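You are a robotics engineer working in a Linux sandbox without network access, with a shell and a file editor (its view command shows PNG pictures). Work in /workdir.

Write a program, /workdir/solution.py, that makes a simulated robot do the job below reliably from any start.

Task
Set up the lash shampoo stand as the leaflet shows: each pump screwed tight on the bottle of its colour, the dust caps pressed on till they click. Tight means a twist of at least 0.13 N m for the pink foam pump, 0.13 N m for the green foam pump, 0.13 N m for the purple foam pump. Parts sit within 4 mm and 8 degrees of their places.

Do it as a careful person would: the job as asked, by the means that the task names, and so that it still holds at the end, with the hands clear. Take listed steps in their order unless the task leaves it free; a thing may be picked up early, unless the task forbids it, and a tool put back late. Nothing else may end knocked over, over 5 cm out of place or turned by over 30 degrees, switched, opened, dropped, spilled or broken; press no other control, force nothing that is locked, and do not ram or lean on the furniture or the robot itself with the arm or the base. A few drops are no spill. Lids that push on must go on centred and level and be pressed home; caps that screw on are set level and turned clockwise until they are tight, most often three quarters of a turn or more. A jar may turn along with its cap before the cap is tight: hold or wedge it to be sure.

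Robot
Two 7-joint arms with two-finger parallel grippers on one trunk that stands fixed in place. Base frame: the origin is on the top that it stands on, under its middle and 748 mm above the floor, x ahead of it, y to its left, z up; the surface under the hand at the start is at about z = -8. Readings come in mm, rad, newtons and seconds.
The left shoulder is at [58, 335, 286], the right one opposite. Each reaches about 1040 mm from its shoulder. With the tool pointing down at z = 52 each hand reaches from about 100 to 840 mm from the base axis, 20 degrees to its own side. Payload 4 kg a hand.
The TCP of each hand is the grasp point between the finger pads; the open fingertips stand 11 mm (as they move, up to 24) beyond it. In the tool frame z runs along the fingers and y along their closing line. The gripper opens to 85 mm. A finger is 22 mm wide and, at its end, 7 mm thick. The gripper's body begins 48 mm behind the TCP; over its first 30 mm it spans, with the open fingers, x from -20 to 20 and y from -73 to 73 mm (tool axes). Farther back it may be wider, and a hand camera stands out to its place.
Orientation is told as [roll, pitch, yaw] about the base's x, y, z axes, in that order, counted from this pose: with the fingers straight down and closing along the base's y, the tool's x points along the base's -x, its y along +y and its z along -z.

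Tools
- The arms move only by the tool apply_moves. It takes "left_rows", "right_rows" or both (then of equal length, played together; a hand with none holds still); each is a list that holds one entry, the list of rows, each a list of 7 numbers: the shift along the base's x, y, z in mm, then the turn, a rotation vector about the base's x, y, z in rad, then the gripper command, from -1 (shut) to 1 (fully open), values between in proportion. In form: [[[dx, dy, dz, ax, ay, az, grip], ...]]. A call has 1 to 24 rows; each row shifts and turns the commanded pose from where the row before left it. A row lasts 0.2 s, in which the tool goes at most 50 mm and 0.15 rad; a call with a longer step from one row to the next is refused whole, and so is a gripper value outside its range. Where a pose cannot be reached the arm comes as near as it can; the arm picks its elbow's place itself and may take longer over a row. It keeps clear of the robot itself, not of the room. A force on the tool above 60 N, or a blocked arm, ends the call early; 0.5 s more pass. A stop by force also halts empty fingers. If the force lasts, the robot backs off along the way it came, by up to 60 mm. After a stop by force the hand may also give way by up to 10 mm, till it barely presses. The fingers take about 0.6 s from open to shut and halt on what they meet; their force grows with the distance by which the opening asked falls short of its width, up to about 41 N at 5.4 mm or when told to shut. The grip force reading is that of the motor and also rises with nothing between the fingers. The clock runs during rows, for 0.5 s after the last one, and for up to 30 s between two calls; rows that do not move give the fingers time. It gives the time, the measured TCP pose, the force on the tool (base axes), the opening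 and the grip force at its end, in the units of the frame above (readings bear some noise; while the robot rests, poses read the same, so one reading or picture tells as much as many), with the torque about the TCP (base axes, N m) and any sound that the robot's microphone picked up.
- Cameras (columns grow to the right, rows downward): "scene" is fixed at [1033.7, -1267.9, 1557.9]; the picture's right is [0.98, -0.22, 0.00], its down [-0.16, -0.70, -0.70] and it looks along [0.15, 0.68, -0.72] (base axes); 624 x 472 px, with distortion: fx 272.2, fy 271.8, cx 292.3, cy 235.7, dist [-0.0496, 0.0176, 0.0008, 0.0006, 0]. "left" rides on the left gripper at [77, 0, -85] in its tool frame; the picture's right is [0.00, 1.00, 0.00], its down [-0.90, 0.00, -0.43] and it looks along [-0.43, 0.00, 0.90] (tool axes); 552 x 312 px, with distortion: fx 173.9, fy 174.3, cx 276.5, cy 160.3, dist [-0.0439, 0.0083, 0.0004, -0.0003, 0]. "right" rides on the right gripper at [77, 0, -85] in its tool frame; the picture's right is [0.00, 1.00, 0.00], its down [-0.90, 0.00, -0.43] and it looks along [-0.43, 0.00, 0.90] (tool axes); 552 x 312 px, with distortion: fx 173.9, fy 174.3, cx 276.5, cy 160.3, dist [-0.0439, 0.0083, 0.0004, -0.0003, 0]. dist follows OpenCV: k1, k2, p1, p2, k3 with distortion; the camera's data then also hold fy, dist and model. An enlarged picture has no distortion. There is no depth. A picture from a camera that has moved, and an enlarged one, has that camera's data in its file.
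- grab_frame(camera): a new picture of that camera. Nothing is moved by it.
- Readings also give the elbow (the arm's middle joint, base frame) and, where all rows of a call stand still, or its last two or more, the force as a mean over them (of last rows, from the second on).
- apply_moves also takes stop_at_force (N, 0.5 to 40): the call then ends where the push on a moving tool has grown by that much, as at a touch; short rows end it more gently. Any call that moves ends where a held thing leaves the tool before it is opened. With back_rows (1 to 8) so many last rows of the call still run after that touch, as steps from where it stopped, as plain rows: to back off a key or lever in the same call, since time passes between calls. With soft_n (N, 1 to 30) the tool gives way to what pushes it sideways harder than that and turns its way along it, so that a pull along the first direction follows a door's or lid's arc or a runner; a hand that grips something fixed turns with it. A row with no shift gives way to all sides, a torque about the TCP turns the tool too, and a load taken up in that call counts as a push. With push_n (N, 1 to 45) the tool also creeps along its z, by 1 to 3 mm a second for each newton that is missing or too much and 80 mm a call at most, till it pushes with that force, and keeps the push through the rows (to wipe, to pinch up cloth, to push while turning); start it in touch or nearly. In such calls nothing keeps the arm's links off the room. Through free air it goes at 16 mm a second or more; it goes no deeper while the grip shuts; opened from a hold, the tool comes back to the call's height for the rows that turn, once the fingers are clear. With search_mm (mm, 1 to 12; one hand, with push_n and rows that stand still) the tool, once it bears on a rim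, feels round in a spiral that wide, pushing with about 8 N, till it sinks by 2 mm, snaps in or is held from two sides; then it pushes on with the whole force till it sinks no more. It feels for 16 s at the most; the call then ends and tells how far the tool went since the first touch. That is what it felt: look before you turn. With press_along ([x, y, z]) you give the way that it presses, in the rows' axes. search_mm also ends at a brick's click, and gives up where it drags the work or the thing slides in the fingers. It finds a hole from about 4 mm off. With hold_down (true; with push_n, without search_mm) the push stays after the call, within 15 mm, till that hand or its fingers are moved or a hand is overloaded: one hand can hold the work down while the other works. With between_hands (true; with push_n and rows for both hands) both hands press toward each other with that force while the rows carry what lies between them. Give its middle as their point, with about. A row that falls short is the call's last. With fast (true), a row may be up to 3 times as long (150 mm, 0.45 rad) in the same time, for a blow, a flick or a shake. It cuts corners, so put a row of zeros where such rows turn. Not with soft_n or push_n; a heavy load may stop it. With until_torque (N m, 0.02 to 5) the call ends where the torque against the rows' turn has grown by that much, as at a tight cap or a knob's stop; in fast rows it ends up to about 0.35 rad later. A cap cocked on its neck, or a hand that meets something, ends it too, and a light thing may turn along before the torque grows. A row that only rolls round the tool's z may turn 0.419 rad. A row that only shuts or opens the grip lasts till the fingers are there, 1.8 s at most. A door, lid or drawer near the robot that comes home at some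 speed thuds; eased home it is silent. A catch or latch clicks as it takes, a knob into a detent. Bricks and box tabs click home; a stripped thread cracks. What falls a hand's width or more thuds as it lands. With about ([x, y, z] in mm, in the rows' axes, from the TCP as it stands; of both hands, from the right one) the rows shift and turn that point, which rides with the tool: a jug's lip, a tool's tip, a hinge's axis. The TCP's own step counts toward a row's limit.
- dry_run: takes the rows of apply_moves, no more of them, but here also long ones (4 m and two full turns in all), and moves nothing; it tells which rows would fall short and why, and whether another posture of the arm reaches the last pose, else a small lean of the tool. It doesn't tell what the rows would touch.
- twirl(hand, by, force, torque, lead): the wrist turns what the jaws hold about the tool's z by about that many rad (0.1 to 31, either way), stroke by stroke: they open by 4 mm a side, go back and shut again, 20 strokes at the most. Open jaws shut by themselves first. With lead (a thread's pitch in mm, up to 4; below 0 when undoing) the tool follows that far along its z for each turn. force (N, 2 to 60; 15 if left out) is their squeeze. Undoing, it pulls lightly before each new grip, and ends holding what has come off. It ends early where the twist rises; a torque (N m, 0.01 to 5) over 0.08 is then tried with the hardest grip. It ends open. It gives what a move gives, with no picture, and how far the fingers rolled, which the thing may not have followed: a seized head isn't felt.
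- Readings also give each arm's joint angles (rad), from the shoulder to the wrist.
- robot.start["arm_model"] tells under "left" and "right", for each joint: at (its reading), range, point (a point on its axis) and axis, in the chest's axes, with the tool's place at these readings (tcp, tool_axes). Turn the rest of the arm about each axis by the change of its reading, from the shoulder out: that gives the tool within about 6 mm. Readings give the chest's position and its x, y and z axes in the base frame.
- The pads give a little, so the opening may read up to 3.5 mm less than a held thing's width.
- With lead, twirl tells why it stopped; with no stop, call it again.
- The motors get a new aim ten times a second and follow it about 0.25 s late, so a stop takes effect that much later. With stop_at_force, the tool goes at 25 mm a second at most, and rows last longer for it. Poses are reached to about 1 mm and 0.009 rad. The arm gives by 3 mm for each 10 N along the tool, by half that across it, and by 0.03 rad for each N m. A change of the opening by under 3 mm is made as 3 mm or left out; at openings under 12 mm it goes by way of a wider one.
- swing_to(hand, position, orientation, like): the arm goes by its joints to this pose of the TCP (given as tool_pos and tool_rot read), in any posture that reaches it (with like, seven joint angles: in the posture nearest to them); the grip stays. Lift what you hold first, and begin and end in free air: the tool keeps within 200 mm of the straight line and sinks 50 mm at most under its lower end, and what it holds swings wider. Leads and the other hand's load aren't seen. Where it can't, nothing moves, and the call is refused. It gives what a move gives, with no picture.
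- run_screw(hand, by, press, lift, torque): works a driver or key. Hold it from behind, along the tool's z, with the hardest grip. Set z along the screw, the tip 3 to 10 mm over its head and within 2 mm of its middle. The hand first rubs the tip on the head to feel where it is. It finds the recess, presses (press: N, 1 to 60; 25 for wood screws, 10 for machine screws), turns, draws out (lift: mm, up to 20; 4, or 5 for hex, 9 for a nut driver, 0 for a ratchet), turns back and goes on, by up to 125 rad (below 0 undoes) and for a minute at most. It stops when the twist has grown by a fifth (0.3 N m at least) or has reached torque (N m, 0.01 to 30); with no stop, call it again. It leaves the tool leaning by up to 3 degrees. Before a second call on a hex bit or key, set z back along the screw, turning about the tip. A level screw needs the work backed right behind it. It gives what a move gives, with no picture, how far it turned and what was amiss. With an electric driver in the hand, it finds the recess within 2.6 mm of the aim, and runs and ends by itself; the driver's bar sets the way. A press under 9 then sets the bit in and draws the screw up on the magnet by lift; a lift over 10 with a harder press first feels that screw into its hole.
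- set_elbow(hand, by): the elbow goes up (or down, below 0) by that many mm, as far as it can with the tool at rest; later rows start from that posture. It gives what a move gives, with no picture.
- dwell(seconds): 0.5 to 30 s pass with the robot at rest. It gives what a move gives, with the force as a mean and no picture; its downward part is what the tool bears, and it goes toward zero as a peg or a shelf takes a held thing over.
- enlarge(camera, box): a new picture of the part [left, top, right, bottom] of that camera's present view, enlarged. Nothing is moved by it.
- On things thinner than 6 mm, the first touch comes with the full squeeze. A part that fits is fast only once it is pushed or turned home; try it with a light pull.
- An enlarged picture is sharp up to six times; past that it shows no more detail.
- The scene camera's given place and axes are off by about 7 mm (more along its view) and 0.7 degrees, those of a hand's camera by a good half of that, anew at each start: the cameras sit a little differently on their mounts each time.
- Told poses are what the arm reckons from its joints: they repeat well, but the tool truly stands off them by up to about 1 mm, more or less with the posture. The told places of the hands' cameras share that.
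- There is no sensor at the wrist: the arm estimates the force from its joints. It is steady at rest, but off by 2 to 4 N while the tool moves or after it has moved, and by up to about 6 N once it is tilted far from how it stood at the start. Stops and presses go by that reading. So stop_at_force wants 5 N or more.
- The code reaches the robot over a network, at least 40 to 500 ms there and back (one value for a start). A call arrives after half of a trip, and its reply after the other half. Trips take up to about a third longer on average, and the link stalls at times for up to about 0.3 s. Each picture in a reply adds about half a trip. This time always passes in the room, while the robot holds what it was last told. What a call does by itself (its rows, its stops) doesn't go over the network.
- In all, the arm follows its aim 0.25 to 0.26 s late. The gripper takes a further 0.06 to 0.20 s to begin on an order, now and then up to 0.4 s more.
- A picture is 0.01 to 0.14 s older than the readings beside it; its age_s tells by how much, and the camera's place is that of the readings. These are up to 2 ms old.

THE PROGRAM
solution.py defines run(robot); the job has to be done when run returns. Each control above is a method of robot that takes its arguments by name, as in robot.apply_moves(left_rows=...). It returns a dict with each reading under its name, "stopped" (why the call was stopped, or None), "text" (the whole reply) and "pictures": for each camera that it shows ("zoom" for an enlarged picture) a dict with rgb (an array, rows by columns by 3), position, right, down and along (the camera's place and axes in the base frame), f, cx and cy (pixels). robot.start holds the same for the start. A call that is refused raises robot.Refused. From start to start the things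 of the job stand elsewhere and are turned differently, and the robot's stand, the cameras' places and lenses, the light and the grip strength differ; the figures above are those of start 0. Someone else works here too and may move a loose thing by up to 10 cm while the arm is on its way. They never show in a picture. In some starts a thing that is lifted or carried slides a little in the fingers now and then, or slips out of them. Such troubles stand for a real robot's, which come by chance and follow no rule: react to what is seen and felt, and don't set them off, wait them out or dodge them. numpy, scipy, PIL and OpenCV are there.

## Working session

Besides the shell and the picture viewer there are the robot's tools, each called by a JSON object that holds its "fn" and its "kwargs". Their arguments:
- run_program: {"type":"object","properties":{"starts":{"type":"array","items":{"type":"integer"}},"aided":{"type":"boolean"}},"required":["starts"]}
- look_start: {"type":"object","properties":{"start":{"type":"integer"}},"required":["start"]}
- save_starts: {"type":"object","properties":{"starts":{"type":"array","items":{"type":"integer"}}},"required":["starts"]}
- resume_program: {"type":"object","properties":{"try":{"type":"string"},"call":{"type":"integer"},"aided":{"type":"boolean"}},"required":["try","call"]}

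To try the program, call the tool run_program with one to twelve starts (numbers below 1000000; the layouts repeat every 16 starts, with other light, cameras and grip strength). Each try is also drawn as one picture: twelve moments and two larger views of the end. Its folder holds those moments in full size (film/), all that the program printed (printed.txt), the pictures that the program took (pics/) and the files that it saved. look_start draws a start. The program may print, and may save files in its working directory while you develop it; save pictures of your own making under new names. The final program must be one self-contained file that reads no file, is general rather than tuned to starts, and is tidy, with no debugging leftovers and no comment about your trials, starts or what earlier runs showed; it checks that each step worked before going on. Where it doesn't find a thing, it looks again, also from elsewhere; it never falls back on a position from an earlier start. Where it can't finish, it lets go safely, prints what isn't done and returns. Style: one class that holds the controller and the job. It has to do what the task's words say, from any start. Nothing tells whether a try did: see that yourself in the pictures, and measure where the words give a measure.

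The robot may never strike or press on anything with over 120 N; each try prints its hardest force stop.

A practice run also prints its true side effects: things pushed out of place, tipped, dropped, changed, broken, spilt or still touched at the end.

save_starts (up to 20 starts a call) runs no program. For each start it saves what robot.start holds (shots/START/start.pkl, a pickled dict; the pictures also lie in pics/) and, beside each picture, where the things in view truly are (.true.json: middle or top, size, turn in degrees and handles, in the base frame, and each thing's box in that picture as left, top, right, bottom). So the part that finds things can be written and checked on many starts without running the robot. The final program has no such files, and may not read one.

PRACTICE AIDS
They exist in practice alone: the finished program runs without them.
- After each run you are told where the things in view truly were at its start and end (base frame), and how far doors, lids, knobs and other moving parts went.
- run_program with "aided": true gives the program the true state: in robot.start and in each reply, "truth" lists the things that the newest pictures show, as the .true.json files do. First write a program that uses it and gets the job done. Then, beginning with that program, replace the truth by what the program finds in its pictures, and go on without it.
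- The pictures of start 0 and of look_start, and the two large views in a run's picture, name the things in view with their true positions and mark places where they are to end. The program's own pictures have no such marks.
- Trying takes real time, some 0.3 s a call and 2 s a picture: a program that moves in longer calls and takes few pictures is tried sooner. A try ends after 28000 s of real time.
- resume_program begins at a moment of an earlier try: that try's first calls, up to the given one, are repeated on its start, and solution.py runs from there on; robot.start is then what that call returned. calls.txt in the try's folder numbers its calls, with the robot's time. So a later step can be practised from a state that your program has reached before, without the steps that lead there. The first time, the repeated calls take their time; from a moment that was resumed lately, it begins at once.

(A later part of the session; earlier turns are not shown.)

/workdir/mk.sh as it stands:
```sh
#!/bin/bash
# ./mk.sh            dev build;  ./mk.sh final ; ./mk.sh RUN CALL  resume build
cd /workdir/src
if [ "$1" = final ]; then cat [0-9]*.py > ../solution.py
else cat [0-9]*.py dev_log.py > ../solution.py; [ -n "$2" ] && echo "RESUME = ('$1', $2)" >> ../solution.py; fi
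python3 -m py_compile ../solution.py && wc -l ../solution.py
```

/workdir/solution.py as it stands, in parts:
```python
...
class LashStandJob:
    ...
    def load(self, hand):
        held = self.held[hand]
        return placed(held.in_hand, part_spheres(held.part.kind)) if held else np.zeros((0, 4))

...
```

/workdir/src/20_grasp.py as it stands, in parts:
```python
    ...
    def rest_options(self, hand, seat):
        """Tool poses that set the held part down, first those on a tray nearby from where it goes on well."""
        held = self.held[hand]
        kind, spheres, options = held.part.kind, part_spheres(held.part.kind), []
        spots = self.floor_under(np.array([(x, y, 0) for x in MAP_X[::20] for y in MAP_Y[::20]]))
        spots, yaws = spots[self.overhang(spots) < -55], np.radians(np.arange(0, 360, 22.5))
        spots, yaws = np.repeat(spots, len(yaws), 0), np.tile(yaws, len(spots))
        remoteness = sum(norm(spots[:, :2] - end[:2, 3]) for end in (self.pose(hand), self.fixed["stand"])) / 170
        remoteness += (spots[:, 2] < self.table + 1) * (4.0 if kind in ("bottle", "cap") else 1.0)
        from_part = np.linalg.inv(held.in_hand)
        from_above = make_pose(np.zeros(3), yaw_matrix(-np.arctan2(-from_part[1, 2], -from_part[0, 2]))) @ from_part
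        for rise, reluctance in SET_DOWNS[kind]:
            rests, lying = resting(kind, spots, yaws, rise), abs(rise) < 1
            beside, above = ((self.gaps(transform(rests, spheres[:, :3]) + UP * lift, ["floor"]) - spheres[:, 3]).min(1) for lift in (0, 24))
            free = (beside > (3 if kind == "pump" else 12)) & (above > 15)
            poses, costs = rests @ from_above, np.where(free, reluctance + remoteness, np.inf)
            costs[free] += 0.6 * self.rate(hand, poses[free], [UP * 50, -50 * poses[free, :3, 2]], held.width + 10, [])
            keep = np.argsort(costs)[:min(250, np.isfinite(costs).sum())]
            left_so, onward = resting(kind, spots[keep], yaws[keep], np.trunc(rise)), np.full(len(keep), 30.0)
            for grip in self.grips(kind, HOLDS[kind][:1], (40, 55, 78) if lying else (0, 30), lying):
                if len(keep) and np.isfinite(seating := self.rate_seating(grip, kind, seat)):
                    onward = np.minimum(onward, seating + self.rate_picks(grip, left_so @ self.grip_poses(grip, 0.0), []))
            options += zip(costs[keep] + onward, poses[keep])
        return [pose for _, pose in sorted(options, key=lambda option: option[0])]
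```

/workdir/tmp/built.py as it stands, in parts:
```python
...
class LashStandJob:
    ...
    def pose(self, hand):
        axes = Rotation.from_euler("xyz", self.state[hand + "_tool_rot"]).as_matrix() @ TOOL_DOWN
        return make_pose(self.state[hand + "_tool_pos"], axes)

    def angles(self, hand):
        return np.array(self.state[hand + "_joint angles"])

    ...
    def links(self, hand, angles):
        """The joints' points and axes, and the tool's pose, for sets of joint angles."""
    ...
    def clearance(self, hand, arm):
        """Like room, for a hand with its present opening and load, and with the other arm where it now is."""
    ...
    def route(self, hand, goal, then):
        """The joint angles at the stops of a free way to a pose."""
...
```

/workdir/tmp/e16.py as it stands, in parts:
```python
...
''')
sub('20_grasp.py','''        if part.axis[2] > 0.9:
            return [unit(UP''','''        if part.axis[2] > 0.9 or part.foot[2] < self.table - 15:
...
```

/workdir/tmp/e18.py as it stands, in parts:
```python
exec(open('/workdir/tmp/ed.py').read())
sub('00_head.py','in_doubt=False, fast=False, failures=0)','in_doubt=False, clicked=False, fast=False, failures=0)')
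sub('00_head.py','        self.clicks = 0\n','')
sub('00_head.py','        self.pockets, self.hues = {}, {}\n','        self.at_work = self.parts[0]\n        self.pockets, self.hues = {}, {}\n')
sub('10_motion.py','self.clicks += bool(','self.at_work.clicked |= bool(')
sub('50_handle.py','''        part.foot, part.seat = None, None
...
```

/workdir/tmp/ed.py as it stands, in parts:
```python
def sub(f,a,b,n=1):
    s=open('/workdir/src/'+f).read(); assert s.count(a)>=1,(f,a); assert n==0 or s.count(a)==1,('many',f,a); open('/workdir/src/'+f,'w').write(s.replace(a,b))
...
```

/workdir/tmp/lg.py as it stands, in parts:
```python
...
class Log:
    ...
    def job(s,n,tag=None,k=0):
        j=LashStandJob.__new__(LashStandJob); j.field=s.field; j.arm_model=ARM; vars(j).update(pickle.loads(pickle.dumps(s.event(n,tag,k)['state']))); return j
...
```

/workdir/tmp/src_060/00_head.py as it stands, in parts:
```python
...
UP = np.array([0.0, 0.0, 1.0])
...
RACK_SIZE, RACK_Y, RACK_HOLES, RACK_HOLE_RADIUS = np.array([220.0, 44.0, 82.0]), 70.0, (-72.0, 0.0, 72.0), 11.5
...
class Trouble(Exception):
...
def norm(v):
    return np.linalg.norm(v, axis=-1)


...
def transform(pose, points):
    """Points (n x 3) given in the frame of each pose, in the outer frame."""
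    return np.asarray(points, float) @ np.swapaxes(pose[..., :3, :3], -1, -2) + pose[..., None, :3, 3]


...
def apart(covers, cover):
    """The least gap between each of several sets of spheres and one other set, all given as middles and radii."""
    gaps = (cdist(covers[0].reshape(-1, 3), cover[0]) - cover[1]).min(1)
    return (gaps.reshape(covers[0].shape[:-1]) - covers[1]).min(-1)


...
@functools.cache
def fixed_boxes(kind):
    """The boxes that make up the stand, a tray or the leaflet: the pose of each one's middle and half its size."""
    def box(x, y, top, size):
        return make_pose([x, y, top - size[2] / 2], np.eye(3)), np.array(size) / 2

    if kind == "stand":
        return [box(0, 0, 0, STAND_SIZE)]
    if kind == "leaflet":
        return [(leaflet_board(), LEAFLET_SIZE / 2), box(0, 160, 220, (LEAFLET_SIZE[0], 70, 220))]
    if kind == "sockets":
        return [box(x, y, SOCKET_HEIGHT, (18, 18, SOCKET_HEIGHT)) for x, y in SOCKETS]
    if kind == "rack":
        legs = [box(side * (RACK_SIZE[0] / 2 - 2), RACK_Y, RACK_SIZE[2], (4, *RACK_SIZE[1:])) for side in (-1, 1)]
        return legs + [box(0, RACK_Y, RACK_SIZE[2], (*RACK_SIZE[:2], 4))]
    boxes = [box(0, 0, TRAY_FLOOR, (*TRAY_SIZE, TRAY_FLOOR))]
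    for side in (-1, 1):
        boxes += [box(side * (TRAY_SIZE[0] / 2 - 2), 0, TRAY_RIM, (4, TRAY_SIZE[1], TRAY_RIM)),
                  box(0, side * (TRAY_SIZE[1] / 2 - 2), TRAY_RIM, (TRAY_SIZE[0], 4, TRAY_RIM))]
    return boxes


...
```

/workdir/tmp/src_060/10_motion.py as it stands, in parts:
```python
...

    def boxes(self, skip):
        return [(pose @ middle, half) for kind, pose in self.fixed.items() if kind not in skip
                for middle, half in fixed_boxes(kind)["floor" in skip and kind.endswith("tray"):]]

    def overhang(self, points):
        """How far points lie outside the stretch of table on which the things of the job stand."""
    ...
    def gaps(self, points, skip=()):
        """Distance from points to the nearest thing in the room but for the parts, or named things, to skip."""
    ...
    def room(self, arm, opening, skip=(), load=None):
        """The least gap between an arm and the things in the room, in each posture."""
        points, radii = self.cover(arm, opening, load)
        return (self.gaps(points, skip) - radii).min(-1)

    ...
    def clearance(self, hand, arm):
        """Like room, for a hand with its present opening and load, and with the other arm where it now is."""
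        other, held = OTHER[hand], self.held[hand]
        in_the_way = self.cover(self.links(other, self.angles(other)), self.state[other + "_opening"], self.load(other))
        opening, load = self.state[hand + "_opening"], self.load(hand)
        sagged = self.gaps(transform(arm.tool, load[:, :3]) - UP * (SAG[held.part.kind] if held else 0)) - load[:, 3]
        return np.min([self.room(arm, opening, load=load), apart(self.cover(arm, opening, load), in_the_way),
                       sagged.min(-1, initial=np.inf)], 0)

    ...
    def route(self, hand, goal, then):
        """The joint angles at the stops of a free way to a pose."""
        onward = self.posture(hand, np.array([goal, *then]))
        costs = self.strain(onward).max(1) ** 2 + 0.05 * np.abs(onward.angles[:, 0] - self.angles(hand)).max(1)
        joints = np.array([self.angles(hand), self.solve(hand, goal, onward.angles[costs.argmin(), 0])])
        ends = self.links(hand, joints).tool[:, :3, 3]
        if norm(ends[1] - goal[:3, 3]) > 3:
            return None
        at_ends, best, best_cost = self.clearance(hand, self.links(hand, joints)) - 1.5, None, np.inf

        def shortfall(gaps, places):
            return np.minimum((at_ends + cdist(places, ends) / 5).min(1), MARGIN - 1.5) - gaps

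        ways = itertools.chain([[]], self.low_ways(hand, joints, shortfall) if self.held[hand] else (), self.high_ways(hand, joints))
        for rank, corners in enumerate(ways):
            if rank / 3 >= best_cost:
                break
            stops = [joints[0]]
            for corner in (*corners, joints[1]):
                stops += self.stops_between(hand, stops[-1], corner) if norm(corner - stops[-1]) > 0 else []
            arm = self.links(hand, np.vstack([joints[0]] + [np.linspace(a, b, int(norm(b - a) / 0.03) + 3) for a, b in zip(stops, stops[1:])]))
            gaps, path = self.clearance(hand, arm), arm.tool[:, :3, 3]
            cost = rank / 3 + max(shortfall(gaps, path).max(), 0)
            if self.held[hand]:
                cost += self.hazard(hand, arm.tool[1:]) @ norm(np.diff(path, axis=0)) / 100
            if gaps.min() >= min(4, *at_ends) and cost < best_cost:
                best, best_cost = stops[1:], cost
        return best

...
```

```bash
cd /workdir; python3 - <<'E'
exec(open('tmp/ed.py').read())
sub('00_head.py', '''def fixed_boxes(kind):
    """The boxes that make up the stand, a tray or the leaflet: the pose of each one's middle and half its size."""
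''', '''def fixed_boxes(kind, hollow=True):
    """The boxes that make up the stand, a tray or the leaflet: the pose of each one's middle and half its size."""
''')
sub('00_head.py', '''        return legs + [box(0, RACK_Y, RACK_SIZE[2], (*RACK_SIZE[:2], 4))]
''', '''        return legs + [box(0, RACK_Y, RACK_SIZE[2], (*RACK_SIZE[:2], 4) if hollow else RACK_SIZE)]
''')
sub('10_motion.py', '''    def boxes(self, skip):
        return [(pose @ middle, half) for kind, pose in self.fixed.items() if kind not in skip
                for middle, half in fixed_boxes(kind)["floor" in skip and kind.endswith("tray"):]]
''', '''    def boxes(self, skip):
        """The boxes of the fixed things; one can skip kinds of them, the trays' "floor" or the rack's "hollow"."""
        return [(pose @ middle, half) for kind, pose in self.fixed.items() if kind not in skip
                for middle, half in fixed_boxes(kind, "hollow" not in skip)["floor" in skip and kind.endswith("tray"):]]
''')
sub('10_motion.py', "self.room(arm, opening, load=load), apart(", 'self.room(arm, opening, ["hollow"], load), apart(')
sub('20_grasp.py', '''            beside, above = ((self.gaps(transform(rests, spheres[:, :3]) + UP * lift, ["floor"]) - spheres[:, 3]).min(1) for lift in (0, 24))
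''', '''            beside, above = ((self.gaps(transform(rests, spheres[:, :3]) + UP * lift, ["floor", "hollow"]) - spheres[:, 3]).min(1)
                             for lift in (0, 24))
''')
sub('10_motion.py', "int(norm(b - a) / 0.03) + 3)", "int(norm(b - a) / 0.02) + 3)")
E
grep -n "fixed_boxes" src/*.py; grep -n "class Record" -A8 src/00_head.py; grep -n "Record =" src/00_head.py; cat src/45_locate.py
```

```text
src/00_head.py:297:def fixed_boxes(kind, hollow=True):
src/10_motion.py:132:                for middle, half in fixed_boxes(kind, "hollow" not in skip)["floor" in skip and kind.endswith("tray"):]]
    # ------------------------------------------------------------------ keeping track of things

    def survey_table(self):
        surveys = [self.survey(hand) for hand in sorted(HANDS, key=lambda hand: hand in self.parked)]
        return [first + second for first, second in zip(*surveys)]

    def close_views(self, target, distance, radius, count, sights=None):
        """Pictures of a place from several sides, by the hand that is better placed for it."""
        views = []
        for hand in sorted(HANDS, key=lambda hand: norm(target - self.shoulder(hand)) + 170 * (hand in self.parked)):
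            if len(views) < count:
                views += self.look_around(hand, target, distance, radius, count - len(views), sights)
        return views

    def get_bearings(self):
        """Surveys the table, calibrates the cameras on the stand, and finds all that stands there."""
        for hand in HANDS:
            self.move(hand, shifted(self.pose(hand), UP * max(SAFE_HEIGHT - self.pose(hand)[2, 3], 0)))
        pairs, close = self.survey_table()
        wide = [view for pair in pairs for view in pair]
        self.fixed, self.field = {}, None
        pose, score = max((self.find_stand(wide, table) for table in (-10.0, 0.0)), key=lambda result: result[1])
        if score < HINT:
            raise Trouble("the stand is nowhere to be seen")
        self.fixed["stand"] = pose
        above = self.best_views(close, pose[:3, 3], 16)
        self.calibrate(above)
        points = self.obstacle_points(pairs)
        self.find_leaflet(points, wide)
        self.map_obstacles(points)
        around = [view for hand in HANDS[::-1] for view in self.look_around(hand, self.fixed["stand"][:3, 3], 245, 95, 5, by_turning=True)]
        self.calibrate(around + above)
        self.read_dots(around + above)
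        points = self.obstacle_points(pairs)
        self.field = None
        self.find_leaflet(points, wide)
        self.find_trays(close)
        doubtful = self.find_parts(close)
        self.map_obstacles(points)
        for part in doubtful:
            with contextlib.suppress(Trouble):
                self.locate(part, everywhere=False)

    def read_dots(self, views):
        """Gives each colour the hue of its dot on the stand, and the pocket behind that dot."""
        tints = []
        for dot in transform(self.fixed["stand"], [(x, y, 0) for x, y in DOTS]):
            seen = [tint(sample(cv2.blur(view.rgb, (3, 3)), self.project(view, dot[None, None]))) for view in self.best_views(views, dot, 12)]
            tints.append(np.median(np.real(seen)) + 1j * np.median(np.imag(seen)))
        order = max(itertools.permutations(COLOURS), key=lambda order: np.cos(np.angle(tints) - [HUES[colour] for colour in order]).sum())
        self.pockets = dict(zip(order, POCKETS))
        self.hues = {colour: np.clip(hue - 0.05, HUES[colour] - 0.25, HUES[colour] + 0.25) for colour, hue in zip(order, np.angle(tints))}

    def find_parts(self, views):
        """Finds the loose parts in the survey's pictures; returns those that need a closer look."""
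        doubtful = []
        for _, alike in itertools.groupby(self.parts, self.name):
            found = None
            for part in alike:
                tray = self.fixed.get("pump tray" if part.kind in ("pump", "cap") else "bottle tray", self.fixed["stand"])
                part.foot, part.seen_at = None, tray[:3, 3]
                found = found or self.search(part, views, RESTS[part.kind][:3 if part.kind == "pump" else 1], part.seen_at)
                free = (result for result in found if self.gaps(self.middle(part.kind, result[0]), list(self.fixed)) > 0)
                pose, score = next(free, (None, 0.0))
                if score > HINT:
                    self.note(part, pose)
                if score < SEEN + 0.03:
                    doubtful.append(part)
        return doubtful

    def note(self, part, pose):
        part.foot, part.axis, part.seen_at = pose[:3, 3], pose[:3, 2], self.middle(part.kind, pose)

    def simple_rest(self, kind, pose):
        """The upright or flat pose that a part seems to be in, and by what that may be off; None if it leans."""
        middle, axis, flat = self.middle(kind, pose), pose[:3, 2], 0.04 * (kind == "brush")
        rise = np.sign(axis[2]) if abs(axis[2]) > 0.96 else flat
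        rest = resting(kind, self.floor_under(middle), np.arctan2(axis[1], axis[0]), rise)
        above, spheres = middle - self.middle(kind, rest), placed(rest, part_spheres(kind))
        if rise != flat:
            return shifted(rest, above), level_freedom(2.0, 1.2)
        if abs(axis[2] - flat) < 0.15 and abs(above[2]) < 8 and (self.gaps(spheres[:, :3], self.parts) - spheres[:, 3]).min() > -2.5:
            return rest, level_freedom(2.0, 0.2, 0.03)
        return None

    def recognise(self, part, pose, views, size=4.0):
        """How well the pictures show a part at about a pose; if well enough, notes just where."""
        guess, score = pose, -1.0
        for rise in (0, size, -size):
            if score < SURE:
                found = self.fit(part.kind, shifted(guess, UP * rise), views, self.looseness(guess, size, may_lean=True), [part])
                pose, score = max((pose, score), found, key=lambda result: result[1])
        if simple := self.simple_rest(part.kind, pose):
            rest, rest_score = self.fit(part.kind, simple[0], views, simple[1], [part], (0.8, 0.2))
            if rest_score > 0.85 * score:
                pose, score = rest, rest_score
        score *= self.credit(part, pose, views)
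        if score > SEEN:
            self.note(part, pose)
        return score

    def inspect(self, part, pose):
        """Looks closely whether a part is at about a pose, and whether the loose ones round it still are at theirs."""
        middle = self.middle(part.kind, pose)
        views = self.close_views(middle, 215, 85, 2, transform(pose, part_spheres(part.kind)[:, :3]) + 12 * UP)
        score = self.recognise(part, pose, views)
        for rests, enough in ((RESTS, SEEN if part.kind == "cap" else SURE), (ODD_RESTS, SEEN))[:2 if part.colour else 1]:
            if score < enough:
                for found, found_score in self.search(part, views, rests[part.kind], middle, 70)[:1]:
                    score = max(score, self.recognise(part, found, views, 2.0)) if found_score > score else score
        for other in self.parts:
            if score > SEEN and other is not part and other.foot is not None and other.seat is None:
                other_pose = self.part_pose(other)
                in_view = [len(self.visible_edges(view, other.kind, other_pose, [other])) > 55 for view in views]
                if all(in_view) and self.recognise(other, other_pose, views, 2.0) <= SEEN:
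                    other.in_doubt = True
        return score > SEEN

    def scan(self, point):
        """Wide pictures of the table round a point, from sides that leave little of it hidden."""
        point = np.r_[point[:2], self.table + 30]
        floor = np.vstack([ring(*point, radius)[::4, :3] for radius in range(15, 130, 25)])
        return self.close_views(point, 310, 170, 4, floor[self.gaps(floor, self.parts) > 3])

    def resurvey(self):
        """Surveys the table anew, notes where the trays now are, and returns the enlarged pictures."""
        views = self.survey_table()[1]
        self.find_trays(views)
        return views

    def locate(self, part, everywhere=True):
        """Finds a part: where it was last seen, else round there, else on the stand, the trays and all the table."""
        part.in_doubt = False
        if part.foot is not None and self.inspect(part, self.part_pose(part)):
            return
        part.foot, part.seat = None, None
        self.follow_stand()
        places = sorted((self.middle(kind, pose) for kind, pose in self.fixed.items() if kind not in ("leaflet", "sockets")),
                        key=lambda place: norm(place - part.seen_at))
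        scans = [functools.partial(self.scan, place) for place in (part.seen_at, *places)]
        scans.insert(1 if part.colour else 3, self.resurvey)
        for scan in scans if everywhere else scans[:1]:
            views = scan()
            found = self.search(part, views, RESTS[part.kind], part.seen_at)
            found += [self.weigh(part, [self.seat_pose(seat)], views) for seat in self.free_seats(part)]
            if max(score for _, score in found) < SURE:
                found += [(pose, 0.8 * score) for pose, score in self.search(part, views, ODD_RESTS[part.kind], part.seen_at)]
            if any(score > HINT / 2 and self.inspect(part, pose) for pose, score in sorted(found, key=lambda result: -result[1])[:4]):
                return
        raise Trouble(f"the {self.name(part)} is nowhere to be seen")

    def confirm(self, part, hand):
        """A last look at a part from just before the grasp; returns the level shift by which it was off."""
        pose = self.part_pose(part)
        view = self.look(hand, part.seen_at, 0.55 * SHAPES[part.kind][-1][1] + 15)
        across, up, along = axis_frame(unit(part.seen_at - view.told[:3, 3])).T
        freedom = np.array([[*(1.5 * across), 0, 0, 0], [*(1.5 * up), 0, 0, 0], [0, 0, 0, *(0.02 * along)]])
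        found, score = self.fit(part.kind, pose, [view], freedom[:2 + (abs(part.axis[2]) < 0.9999)], [part])
        if score > 0.8 * SEEN and norm(found[:3, 3] - part.foot) < 7:
            self.note(part, found)
        elif len(self.visible_edges(view, part.kind, pose, [part])) > 40:
            unchanged = part.missed_at is not None and norm(part.missed_at - part.foot) < 4
            part.missed_at = part.foot
            if not unchanged:
                raise Trouble(f"the {self.name(part)} is no longer where it was")
        return (part.seen_at - self.middle(part.kind, pose)) * (1, 1, 0)

    def check_stand(self, hand):
        """Looks at the stand from where a hand is; returns by how far it is seen to have moved."""
        before = self.fixed["stand"]
        pose, score = self.fit("stand", before, [self.look(hand, before[:3, 3], 115)], level_freedom(1.5, 0, 0.012))
        self.stand_in_doubt = score < SEEN
        return 0.0 if self.stand_in_doubt else self.note_stand(pose)

    def seek_stand(self, hand):
        """Looks for the stand from several sides if it was not recognised at the last look."""
        if self.stand_in_doubt:
            views = self.look_around(hand, self.fixed["stand"][:3, 3], 300, 170, 3)
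            pose, score = self.fit("stand", self.fixed["stand"], views, level_freedom(4, 0, 0.03))
            if score < SEEN:
                pose, score = max((pose, score), self.find_stand(views, self.table), key=lambda result: result[1])
            if score < HINT:
                raise Trouble("the stand is no longer to be seen")
            self.stand_in_doubt = False
            self.note_stand(pose)

    def follow_stand(self):
        """Makes sure of the stand's place with the hand that is at work."""
        hand = min(HANDS, key=lambda hand: hand in self.parked)
        self.check_stand(hand)
        self.seek_stand(hand)

    def note_stand(self, pose):
        """Notes where the stand now is, with all that sits on it; returns by how far it has moved."""
        before = self.fixed["stand"]
        self.fixed["stand"] = shifted(pose, UP * (before[2, 3] - pose[2, 3]))
        for part in self.parts:
            if part.seat is not None:
                self.note_seated(part, part.seat)
        corners = [(-POCKETS[0][0], 0, 0), (POCKETS[0][0], 0, 0)]
        return norm(transform(self.fixed["stand"], corners) - transform(before, corners)).max()

    def seat_pose(self, seat):
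        return make_pose(transform(self.fixed["stand"], [seat])[0], np.eye(3))

    def free_seats(self, part):
        """The seats on the stand that take a part of this kind and that no other one is known to have."""
        taken = [tuple(other.seat[:2]) for other in self.parts if other is not part and other.kind == part.kind and other.seat is not None]
        return [np.array([*place, SEAT_HEIGHT[part.kind]]) for place in (BRUSH_HOLES if part.kind == "brush" else POCKETS)
                if place not in taken]

    def seat_for(self, part):
        """Where on the stand a part belongs: caps and brushes take the free seat that they are at, else the first."""
        seats = [seat for seat in self.free_seats(part) if not part.colour or tuple(seat[:2]) == self.pockets[part.colour]]
        return max(seats, key=lambda seat: part.foot is not None and norm(self.seat_pose(seat)[:3, 3] - part.foot) < 25)

    def note_seated(self, part, seat):
        part.seat = seat
        self.note(part, self.seat_pose(seat))
```

```bash
cd /workdir; grep -n "ATTEMPTS" src/*.py; for f in runs/0[3-6]*/log.txt runs/0[3-6]*/printed.txt; do n=$(grep -c "nowhere" $f); [ $n -gt 0 ] && echo "$f $n $(grep -E 'Not done|is set up' $f | cut -c1-50)"; done
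cat > tmp/rt.py <<'E'
exec(open('/workdir/tmp/lg.py').read())
R=[]
for f in sorted(glob.glob('runs/04[36]*/log.pkl')):
    run=f.split('/')[1]; L=Log(run); H=[(n,d) for tag,n,d in L.ev if tag=='hold']
    for (n,d),(m,e) in zip(H,H[1:]):
        hand=d['hand']; h=d['state']['held'][hand]
        if e['hand']!=hand or m-n>16 or h.part.kind!='pump' or h.tries: continue
        j=L.job(n,'hold'); goal=L.job(m,'hold').pose(hand); t=time.time(); stops=j.route(hand,goal,[]); t=time.time()-t
        c0=j.clearance(hand,j.links(hand,j.angles(hand)[None]))[0]
        if stops is None: print(run,n,'NONE',c0); continue
        s=[j.angles(hand)]+stops; arm=j.links(hand,np.vstack([np.linspace(a,b,80) for a,b in zip(s,s[1:])])); g=j.clearance(hand,arm).min()
        R.append((c0,g,len(stops),t))
        if g<5: print(run,n,f'{c0:.1f} {g:.1f}')
print(len(R),np.percentile(R,(0,10,50,90,100),axis=0))
E
python3 tmp/rt.py
```

```text
src/00_head.py:130:ATTEMPTS = 9
src/60_job.py:175:                if part.failures >= ATTEMPTS:
runs/034_start65/log.txt 1 The stand is set up.
runs/034_start72/log.txt 1 The stand is set up.
runs/035_start80/log.txt 8 Not done: purple pump, brush, brush, cap, cap, cap
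runs/035_start86/log.txt 9 Not done: pink pump, brush, brush, cap, cap, cap.
runs/035_start92/log.txt 3 The stand is set up.
runs/037_start111/log.txt 8 Not done: purple bottle, pink pump, green pump, pu
runs/040_start113/log.txt 3 Not done: green pump, brush, brush, cap, cap, cap.
runs/040_start117/log.txt 3 Not done: purple pump, brush, brush, cap, cap, cap
runs/046_start156/log.txt 9 Not done: green pump, brush, brush, cap, cap, cap.
runs/030_start49/printed.txt 7 Not done: green pump, brush, brush, cap, cap, cap.
runs/060_start198/printed.txt 12 Not done: brush, brush, cap, cap, cap.
93 [[ 7.37  5.16  1.    0.14]
 [11.33  9.37  1.    0.44]
 [25.68 12.65  6.    0.86]
 [43.11 15.73 10.    1.29]
 [51.16 32.83 14.    1.81]]
```

```bash
cd /workdir; ./mk.sh final; cp solution.py tmp/solution_063.py; rm -rf tmp/src_063; cp -r src tmp/src_063; ./mk.sh
cat > tmp/tray.py <<'E'
import pickle,sys,glob,numpy as np
for f in sorted(g for p in sys.argv[1:] for g in glob.glob(f'/workdir/runs/{p}*/log.pkl')):
    h=open(f,'rb'); first={}; last={}; ev=[]
    while True:
        try: tag,n,d=pickle.load(h)
        except Exception: break
        if tag!='view': continue
        for t in d['truth']:
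            k=t['name']
            if 'tray' in k or 'leaflet' in k or 'stand' in k:
                c=np.array(t['centre']); first.setdefault(k,c)
                if k in last and np.linalg.norm(c-last[k])>2.5: ev.append((n,k[-12:],(c-last[k]).tolist()))
                last[k]=c
    print(f.split('/')[3],{k[-11:]:round(float(np.linalg.norm(last[k]-first[k]))) for k in first},ev)
E
python3 tmp/tray.py 043 046 047 051 053
```

```text
2058 ../solution.py
2201 ../solution.py
043_start141 {'oamer stand': 3, 'and leaflet': 0, 'pump tray': 0, 'bottle tray': 1} []
043_start142 {'oamer stand': 1, 'and leaflet': 0, 'bottle tray': 0, 'pump tray': 0, 'finger tray': 0} []
043_start143 {'oamer stand': 26, 'and leaflet': 0, 'pump tray': 0, 'bottle tray': 0} [(404, 'foamer stand', [-4.0, -4.0, 0.0]), (519, 'foamer stand', [2.0, -2.0, 0.0]), (1324, 'foamer stand', [-4.0, 0.0, 0.0]), (1339, 'foamer stand', [-5.0, -6.0, 0.0]), (1459, 'foamer stand', [-10.0, -4.0, 0.0])]
043_start145 {'oamer stand': 1, 'and leaflet': 0, 'pump tray': 4, 'bottle tray': 0} [(818, 'pump tray', [2.0, 2.0, 0.0])]
043_start146 {'oamer stand': 2, 'and leaflet': 0, 'bottle tray': 0, 'pump tray': 0} []
043_start147 {'oamer stand': 1, 'and leaflet': 0, 'bottle tray': 1, 'pump tray': 0} []
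043_start148 {'oamer stand': 0, 'and leaflet': 0, 'pump tray': 0, 'bottle tray': 0} []
043_start149 {'oamer stand': 1, 'and leaflet': 0, 'pump tray': 0, 'bottle tray': 0} []
043_start150 {'oamer stand': 0, 'and leaflet': 0, 'pump tray': 0, 'bottle tray': 4} []
046_start151 {'oamer stand': 0, 'and leaflet': 0, 'pump tray': 0, 'bottle tray': 0} []
046_start152 {'oamer stand': 1, 'and leaflet': 0, 'pump tray': 0, 'bottle tray': 1} []
046_start153 {'oamer stand': 1, 'and leaflet': 0, 'pump tray': 0, 'bottle tray': 0} []
046_start154 {'oamer stand': 1, 'and leaflet': 0, 'bottle tray': 0, 'pump tray': 1} []
046_start155 {'oamer stand': 1, 'and leaflet': 0, 'bottle tray': 0, 'pump tray': 0} []
046_start156 {'oamer stand': 1, 'and leaflet': 0, 'bottle tray': 0, 'pump tray': 0} []
046_start157 {'oamer stand': 2, 'and leaflet': 0, 'pump tray': 0, 'bottle tray': 0} []
046_start158 {'oamer stand': 1, 'and leaflet': 0, 'bottle tray': 0, 'pump tray': 0} []
046_start159 {'oamer stand': 2, 'and leaflet': 0, 'pump tray': 0, 'bottle tray': 0} [(829, 'foamer stand', [2.0, -2.0, 0.0])]
046_start160 {'oamer stand': 2, 'and leaflet': 0, 'pump tray': 0, 'bottle tray': 0} []
046_start161 {'oamer stand': 1, 'and leaflet': 0, 'pump tray': 0, 'bottle tray': 0} []
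046_start162 {'oamer stand': 1, 'and leaflet': 0, 'bottle tray': 0, 'pump tray': 0} []
047_start156 {'oamer stand': 1, 'and leaflet': 0, 'bottle tray': 0, 'pump tray': 0} []
051_start181 {'oamer stand': 0, 'and leaflet': 0, 'pump tray': 0, 'bottle tray': 0} []
051_start184 {'oamer stand': 4, 'and leaflet': 0, 'pump tray': 0, 'bottle tray': 1} [(1411, 'foamer stand', [2.0, -4.0, 0.0])]
053_start186 {'oamer stand': 2, 'and leaflet': 0, 'bottle tray': 1, 'pump tray': 2} []
```

{"fn": "run_program", "kwargs": {"starts": [214,230,211,206], "aided": true}}

```text
start 214: the program ran to its end; ended at 1530 s after 1054 calls; force stops 0; side effects: none; picture: runs/063_start214/film.png
truly, at the start (base frame, mm): foamer stand middle [440.0, -3.0, 7.0], turned -43.0 degrees; pink foamer bottle middle [306.0, -283.0, 45.0], turned 37.0 degrees; green foamer bottle middle [424.0, -213.0, 45.0], turned 131.0 degrees; purple foamer bottle middle [175.0, -166.0, 45.0], turned -45.0 degrees; cleansing brush middle [299.0, -100.0, 46.0], turned 41.0 degrees; pink foam pump middle [434.0, 98.0, 17.0], turned 6.0 degrees; clear dust cap middle [668.0, 92.0, 14.0], turned 42.0 degrees; green foam pump middle [526.0, 208.0, 21.0], turned -116.0 degrees; clear dust cap middle [722.0, 167.0, 14.0], turned 8.0 degrees; purple foam pump middle [734.0, -4.0, 10.0], turned -23.0 degrees; clear dust cap middle [793.0, 141.0, 14.0], turned -92.0 degrees; lash shampoo stand leaflet middle [292.0, 183.0, 124.0], turned 42.0 degrees; pump tray middle [681.0, 185.0, 32.0], turned 42.0 degrees; bottle tray middle [309.0, -172.0, 6.0], turned 41.0 degrees
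truly, at the end (base frame, mm): foamer stand middle [441.0, -4.0, 7.0], turned -43.0 degrees; pink foamer bottle middle [401.0, 51.0, 47.0], turned 2.0 degrees; green foamer bottle middle [451.0, 5.0, 47.0], turned 144.0 degrees; purple foamer bottle middle [499.0, -43.0, 47.0], turned 66.0 degrees; cleansing brush middle [448.0, -48.0, 48.0], turned -113.0 degrees; cleansing brush middle [397.0, -1.0, 48.0], turned -53.0 degrees; pink foam pump middle [401.0, 51.0, 69.0], turned 79.0 degrees; clear dust cap middle [401.0, 51.0, 114.0], turned 18.0 degrees; green foam pump middle [451.0, 5.0, 69.0], turned -143.0 degrees; clear dust cap middle [451.0, 5.0, 114.0], turned -2.0 degrees; purple foam pump middle [499.0, -43.0, 69.0], turned -157.0 degrees; clear dust cap middle [499.0, -43.0, 114.0], turned -138.0 degrees; pink staff t-shirt middle [378.0, 621.0, 40.0], its own corners (two of the hem, then the upper outer ends) [[449.0, 558.0, 0.0], [357.0, 615.0, -2.0], [527.0, 652.0, 8.0], [383.0, 529.0, -3.0]], the middle of its top edge [325.0, 723.0, 1.0], 12% lying open; linen tub middle [389.0, 642.0, 34.0], turned 44.0 degrees; lash shampoo stand leaflet middle [291.0, 183.0, 124.0], turned 42.0 degrees
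truly, parts that move: blonde brow powder case lid turns from 0 (shut) to 105 (open) degrees: -0 at the start, -0 to -0 on the way, -0 at the end; rose blush compact lid turns from 0 (shut) to 105 (open) degrees: -0 at the start, -0 to -0 on the way, -0 at the end; nude eye palette lid turns from 0 (shut) to 105 (open) degrees: 101.2 at the start, 101.2 to 101.2 on the way, 101.2 at the end
The stand is set up. setbacks 1 MB 502

start 230: the program ran to its end; ended at 1443 s after 1017 calls; force stops 0; side effects: none; picture: runs/063_start230/film.png
truly, at the start (base frame, mm): foamer stand middle [440.0, -3.0, 7.0], turned -43.0 degrees; pink foamer bottle middle [306.0, -283.0, 45.0], turned 37.0 degrees; green foamer bottle middle [424.0, -213.0, 45.0], turned 131.0 degrees; purple foamer bottle middle [175.0, -166.0, 45.0], turned -45.0 degrees; cleansing brush middle [239.0, -153.0, 46.0], turned 41.0 degrees; cleansing brush middle [299.0, -100.0, 46.0], turned 41.0 degrees; pink foam pump middle [455.0, 101.0, 17.0], turned -3.0 degrees; clear dust cap middle [668.0, 92.0, 14.0], turned 42.0 degrees; green foam pump middle [526.0, 208.0, 21.0], turned -116.0 degrees; clear dust cap middle [722.0, 167.0, 14.0], turned 8.0 degrees; purple foam pump middle [777.0, -5.0, 17.0], turned -21.0 degrees; clear dust cap middle [793.0, 141.0, 14.0], turned -92.0 degrees; bottle tray middle [309.0, -172.0, 6.0], turned 41.0 degrees; lash shampoo stand leaflet middle [292.0, 183.0, 124.0], turned 42.0 degrees; pump tray middle [681.0, 185.0, 32.0], turned 42.0 degrees
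truly, at the end (base frame, mm): foamer stand middle [440.0, -2.0, 7.0], turned -43.0 degrees; pink foamer bottle middle [400.0, 53.0, 47.0], turned 72.0 degrees; green foamer bottle middle [449.0, 7.0, 47.0], turned 115.0 degrees; purple foamer bottle middle [498.0, -41.0, 47.0], turned 63.0 degrees; cleansing brush middle [447.0, -46.0, 48.0], turned -114.0 degrees; cleansing brush middle [396.0, 0.0, 48.0], turned -108.0 degrees; pink foam pump middle [400.0, 53.0, 69.0], turned 148.0 degrees; clear dust cap middle [400.0, 53.0, 114.0], turned 52.0 degrees; green foam pump middle [449.0, 7.0, 69.0], turned -28.0 degrees; clear dust cap middle [449.0, 7.0, 114.0], turned -92.0 degrees; purple foam pump middle [498.0, -41.0, 69.0], turned 36.0 degrees; clear dust cap middle [498.0, -41.0, 114.0], turned -127.0 degrees; pink staff t-shirt middle [378.0, 621.0, 40.0], its own corners (two of the hem, then the upper outer ends) [[449.0, 558.0, 0.0], [357.0, 615.0, -2.0], [527.0, 652.0, 8.0], [383.0, 529.0, -3.0]], the middle of its top edge [325.0, 723.0, 1.0], 12% lying open; linen tub middle [389.0, 642.0, 34.0], turned 44.0 degrees; lash shampoo stand leaflet middle [291.0, 184.0, 124.0], turned 42.0 degrees
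truly, parts that move: rose blush compact lid turns from 0 (shut) to 105 (open) degrees: -0 at the start, -0 to -0 on the way, -0 at the end; blonde brow powder case lid turns from 0 (shut) to 105 (open) degrees: -0 at the start, -0 to -0 on the way, -0 at the end; nude eye palette lid turns from 0 (shut) to 105 (open) degrees: 101.2 at the start, 101.2 to 101.2 on the way, 101.2 at the end
The stand is set up. setbacks 0 MB 491

start 211: the program ran to its end; ended at 2006 s after 1200 calls; force stops 0; side effects: none; picture: runs/063_start211/film.png
truly, at the start (base frame, mm): foamer stand middle [446.0, 0.0, 7.0], turned -107.0 degrees; pink foamer bottle middle [197.0, -209.0, 45.0], turned 83.0 degrees; green foamer bottle middle [367.0, -289.0, 45.0], turned 144.0 degrees; purple foamer bottle middle [330.0, -402.0, 45.0], turned -145.0 degrees; cleansing brush middle [236.0, -250.0, 46.0], turned 45.0 degrees; cleansing brush middle [292.0, -193.0, 46.0], turned 45.0 degrees; pink foam pump middle [736.0, 315.0, 10.0], turned 79.0 degrees; clear dust cap middle [683.0, 64.0, 14.0], turned -33.0 degrees; green foam pump middle [642.0, 166.0, 16.0], turned -111.0 degrees; clear dust cap middle [743.0, 163.0, 14.0], turned -13.0 degrees; purple foam pump middle [510.0, 211.0, 16.0], turned 7.0 degrees; clear dust cap middle [756.0, 220.0, 14.0], turned 52.0 degrees; lash shampoo stand leaflet middle [281.0, 132.0, 124.0], turned 52.0 degrees; bottle tray middle [306.0, -263.0, 6.0], turned 45.0 degrees; pump tray middle [664.0, 200.0, 32.0], turned 52.0 degrees
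truly, at the end (base frame, mm): foamer stand middle [445.0, 0.0, 7.0], turned -108.0 degrees; pink foamer bottle middle [477.0, 60.0, 47.0], turned 160.0 degrees; green foamer bottle middle [456.0, -4.0, 47.0], turned 142.0 degrees; purple foamer bottle middle [435.0, -69.0, 47.0], turned -59.0 degrees; cleansing brush middle [430.0, 42.0, 48.0], turned -96.0 degrees; cleansing brush middle [407.0, -24.0, 48.0], turned 90.0 degrees; pink foam pump middle [477.0, 60.0, 69.0], turned 29.0 degrees; clear dust cap middle [477.0, 60.0, 114.0], turned -78.0 degrees; green foam pump middle [456.0, -4.0, 69.0], turned -108.0 degrees; clear dust cap middle [435.0, -69.0, 114.0], turned -73.0 degrees; purple foam pump middle [435.0, -69.0, 69.0], turned -44.0 degrees; clear dust cap middle [456.0, -4.0, 114.0], turned -19.0 degrees; pink staff t-shirt middle [336.0, 592.0, 40.0], its own corners (two of the hem, then the upper outer ends) [[414.0, 539.0, 0.0], [316.0, 584.0, -2.0], [480.0, 641.0, 8.0], [352.0, 502.0, -3.0]], the middle of its top edge [271.0, 687.0, 1.0], 12% lying open; linen tub middle [344.0, 615.0, 34.0], turned 51.0 degrees; bottle tray middle [306.0, -263.0, 6.0], turned 45.0 degrees
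truly, parts that move: blonde brow powder case lid turns from 0 (shut) to 105 (open) degrees: -0 at the start, -0 to -0 on the way, -0 at the end; rose blush compact lid turns from 0 (shut) to 105 (open) degrees: -0 at the start, -0 to -0 on the way, -0 at the end; nude eye palette lid turns from 0 (shut) to 105 (open) degrees: 100.9 at the start, 100.9 to 100.9 on the way, 100.9 at the end
The stand is set up. setbacks 1 MB 525

start 206: the program ran to its end; ended at 1465 s after 1061 calls; force stops 0; side effects: none; picture: runs/063_start206/film.png
truly, at the start (base frame, mm): foamer stand middle [477.0, -63.0, 8.0], turned -48.0 degrees; pink foamer bottle middle [353.0, -209.0, 46.0], turned 54.0 degrees; green foamer bottle middle [272.0, -140.0, 46.0], turned -142.0 degrees; purple foamer bottle middle [198.0, -234.0, 46.0], turned -149.0 degrees; cleansing brush middle [275.0, -209.0, 47.0], turned 54.0 degrees; pink foam pump middle [610.0, 263.0, 16.0], turned -123.0 degrees; clear dust cap middle [641.0, 68.0, 9.0], turned 86.0 degrees; green foam pump middle [668.0, 354.0, 16.0], turned -8.0 degrees; clear dust cap middle [701.0, 16.0, 9.0], turned 73.0 degrees; purple foam pump middle [777.0, 485.0, 18.0], turned 134.0 degrees; clear dust cap middle [794.0, 213.0, 15.0], turned -72.0 degrees; lash shampoo stand leaflet middle [286.0, 128.0, 125.0], turned 51.0 degrees; bottle tray middle [300.0, -276.0, 7.0], turned 54.0 degrees; pump tray middle [698.0, 210.0, 33.0], turned 50.0 degrees
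truly, at the end (base frame, mm): foamer stand middle [476.0, -63.0, 8.0], turned -48.0 degrees; pink foamer bottle middle [440.0, -4.0, 48.0], turned 89.0 degrees; green foamer bottle middle [483.0, -55.0, 48.0], turned -117.0 degrees; purple foamer bottle middle [531.0, -105.0, 48.0], turned -137.0 degrees; cleansing brush middle [478.0, -107.0, 49.0], turned -121.0 degrees; cleansing brush middle [433.0, -57.0, 49.0], turned -151.0 degrees; pink foam pump middle [440.0, -4.0, 69.0], turned -133.0 degrees; clear dust cap middle [440.0, -4.0, 115.0], turned 42.0 degrees; green foam pump middle [483.0, -55.0, 69.0], turned 103.0 degrees; clear dust cap middle [531.0, -105.0, 115.0], turned 104.0 degrees; purple foam pump middle [531.0, -105.0, 69.0], turned -43.0 degrees; clear dust cap middle [483.0, -55.0, 115.0], turned -146.0 degrees; pink staff t-shirt middle [356.0, 614.0, 41.0], its own corners (two of the hem, then the upper outer ends) [[433.0, 561.0, 0.0], [335.0, 606.0, -1.0], [500.0, 662.0, 9.0], [371.0, 524.0, -2.0]], the middle of its top edge [291.0, 710.0, 2.0], 12% lying open; linen tub middle [364.0, 637.0, 35.0], turned 50.0 degrees; bottle tray middle [300.0, -276.0, 7.0], turned 54.0 degrees
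truly, parts that move: blonde brow powder case lid turns from 0 (shut) to 105 (open) degrees: -0 at the start, -0 to -0 on the way, -0 at the end; rose blush compact lid turns from 0 (shut) to 105 (open) degrees: -0 at the start, -0 to -0 on the way, -0 at the end; nude eye palette lid turns from 0 (shut) to 105 (open) degrees: 97.4 at the start, 97.4 to 97.4 on the way, 97.4 at the end
The stand is set up. setbacks 0 MB 539
```

```bash
cd /workdir; ./mk.sh final; python3 tmp/tray.py 063; for r in runs/063*; do echo $r; grep -E "grasp .*\]|nudge|set_down|Setback" $r/log.txt | grep -vE "\[ 0\.  0\. (45|50)\.\]" | cut -c1-130; grep -c snap $r/log.txt; done
```

```text
2058 ../solution.py
063_start206 {'oamer stand': 1, 'and leaflet': 0, 'bottle tray': 0, 'pump tray': 0} []
063_start211 {'oamer stand': 1, 'and leaflet': 1, 'bottle tray': 0, 'pump tray': 0} []
063_start214 {'oamer stand': 1, 'and leaflet': 1, 'pump tray': 3, 'bottle tray': 1} [(640, 'pump tray', [2.0, -2.0, 0.0])]
063_start230 {'oamer stand': 1, 'and leaflet': 1, 'pump tray': 0, 'bottle tray': 1} []
runs/063_start206
[276 385s cpu48] grasp left st77 sl65 side-1 d16 c5.4 [-21.7 -12.5  50. ]
[444 642s cpu60] grasp left st77 sl25 side-1 d11 c5.6 [-69.3  40.   50. ]
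[586 841s cpu69] grasp left st38 sl102 side1 d21 c6.5 [-17.7  17.7  50. ]
[602 859s cpu69] set_down left
3
runs/063_start211
Setback: the pink pump slipped out of the fingers.
[531 912s cpu74] set_down left
[812 1339s cpu88] grasp left st38 sl90 side1 d21 c6.0 [ 0. 25. 50.]
[824 1356s cpu88] set_down left
3
runs/063_start214
[447 670s cpu86] grasp left st77 sl102 side-1 d16 c2.1 [57.5 99.6 50. ]
[461 691s cpu86] set_down left
Setback: the fingers met something on their way to the purple pump.
[659 971s cpu101] set_down right
3
runs/063_start230
[585 848s cpu72] grasp left st77 sl90 side-1 d16 c1.9 [57.5 99.6 50. ]
[609 888s cpu75] set_down left
3
```

```bash
cd /workdir; cmp solution.py tmp/solution_063.py && echo "clean build"; grep -cE "truth|pickle|DROPS|RESUME" solution.py
```

```text
clean build
0
```

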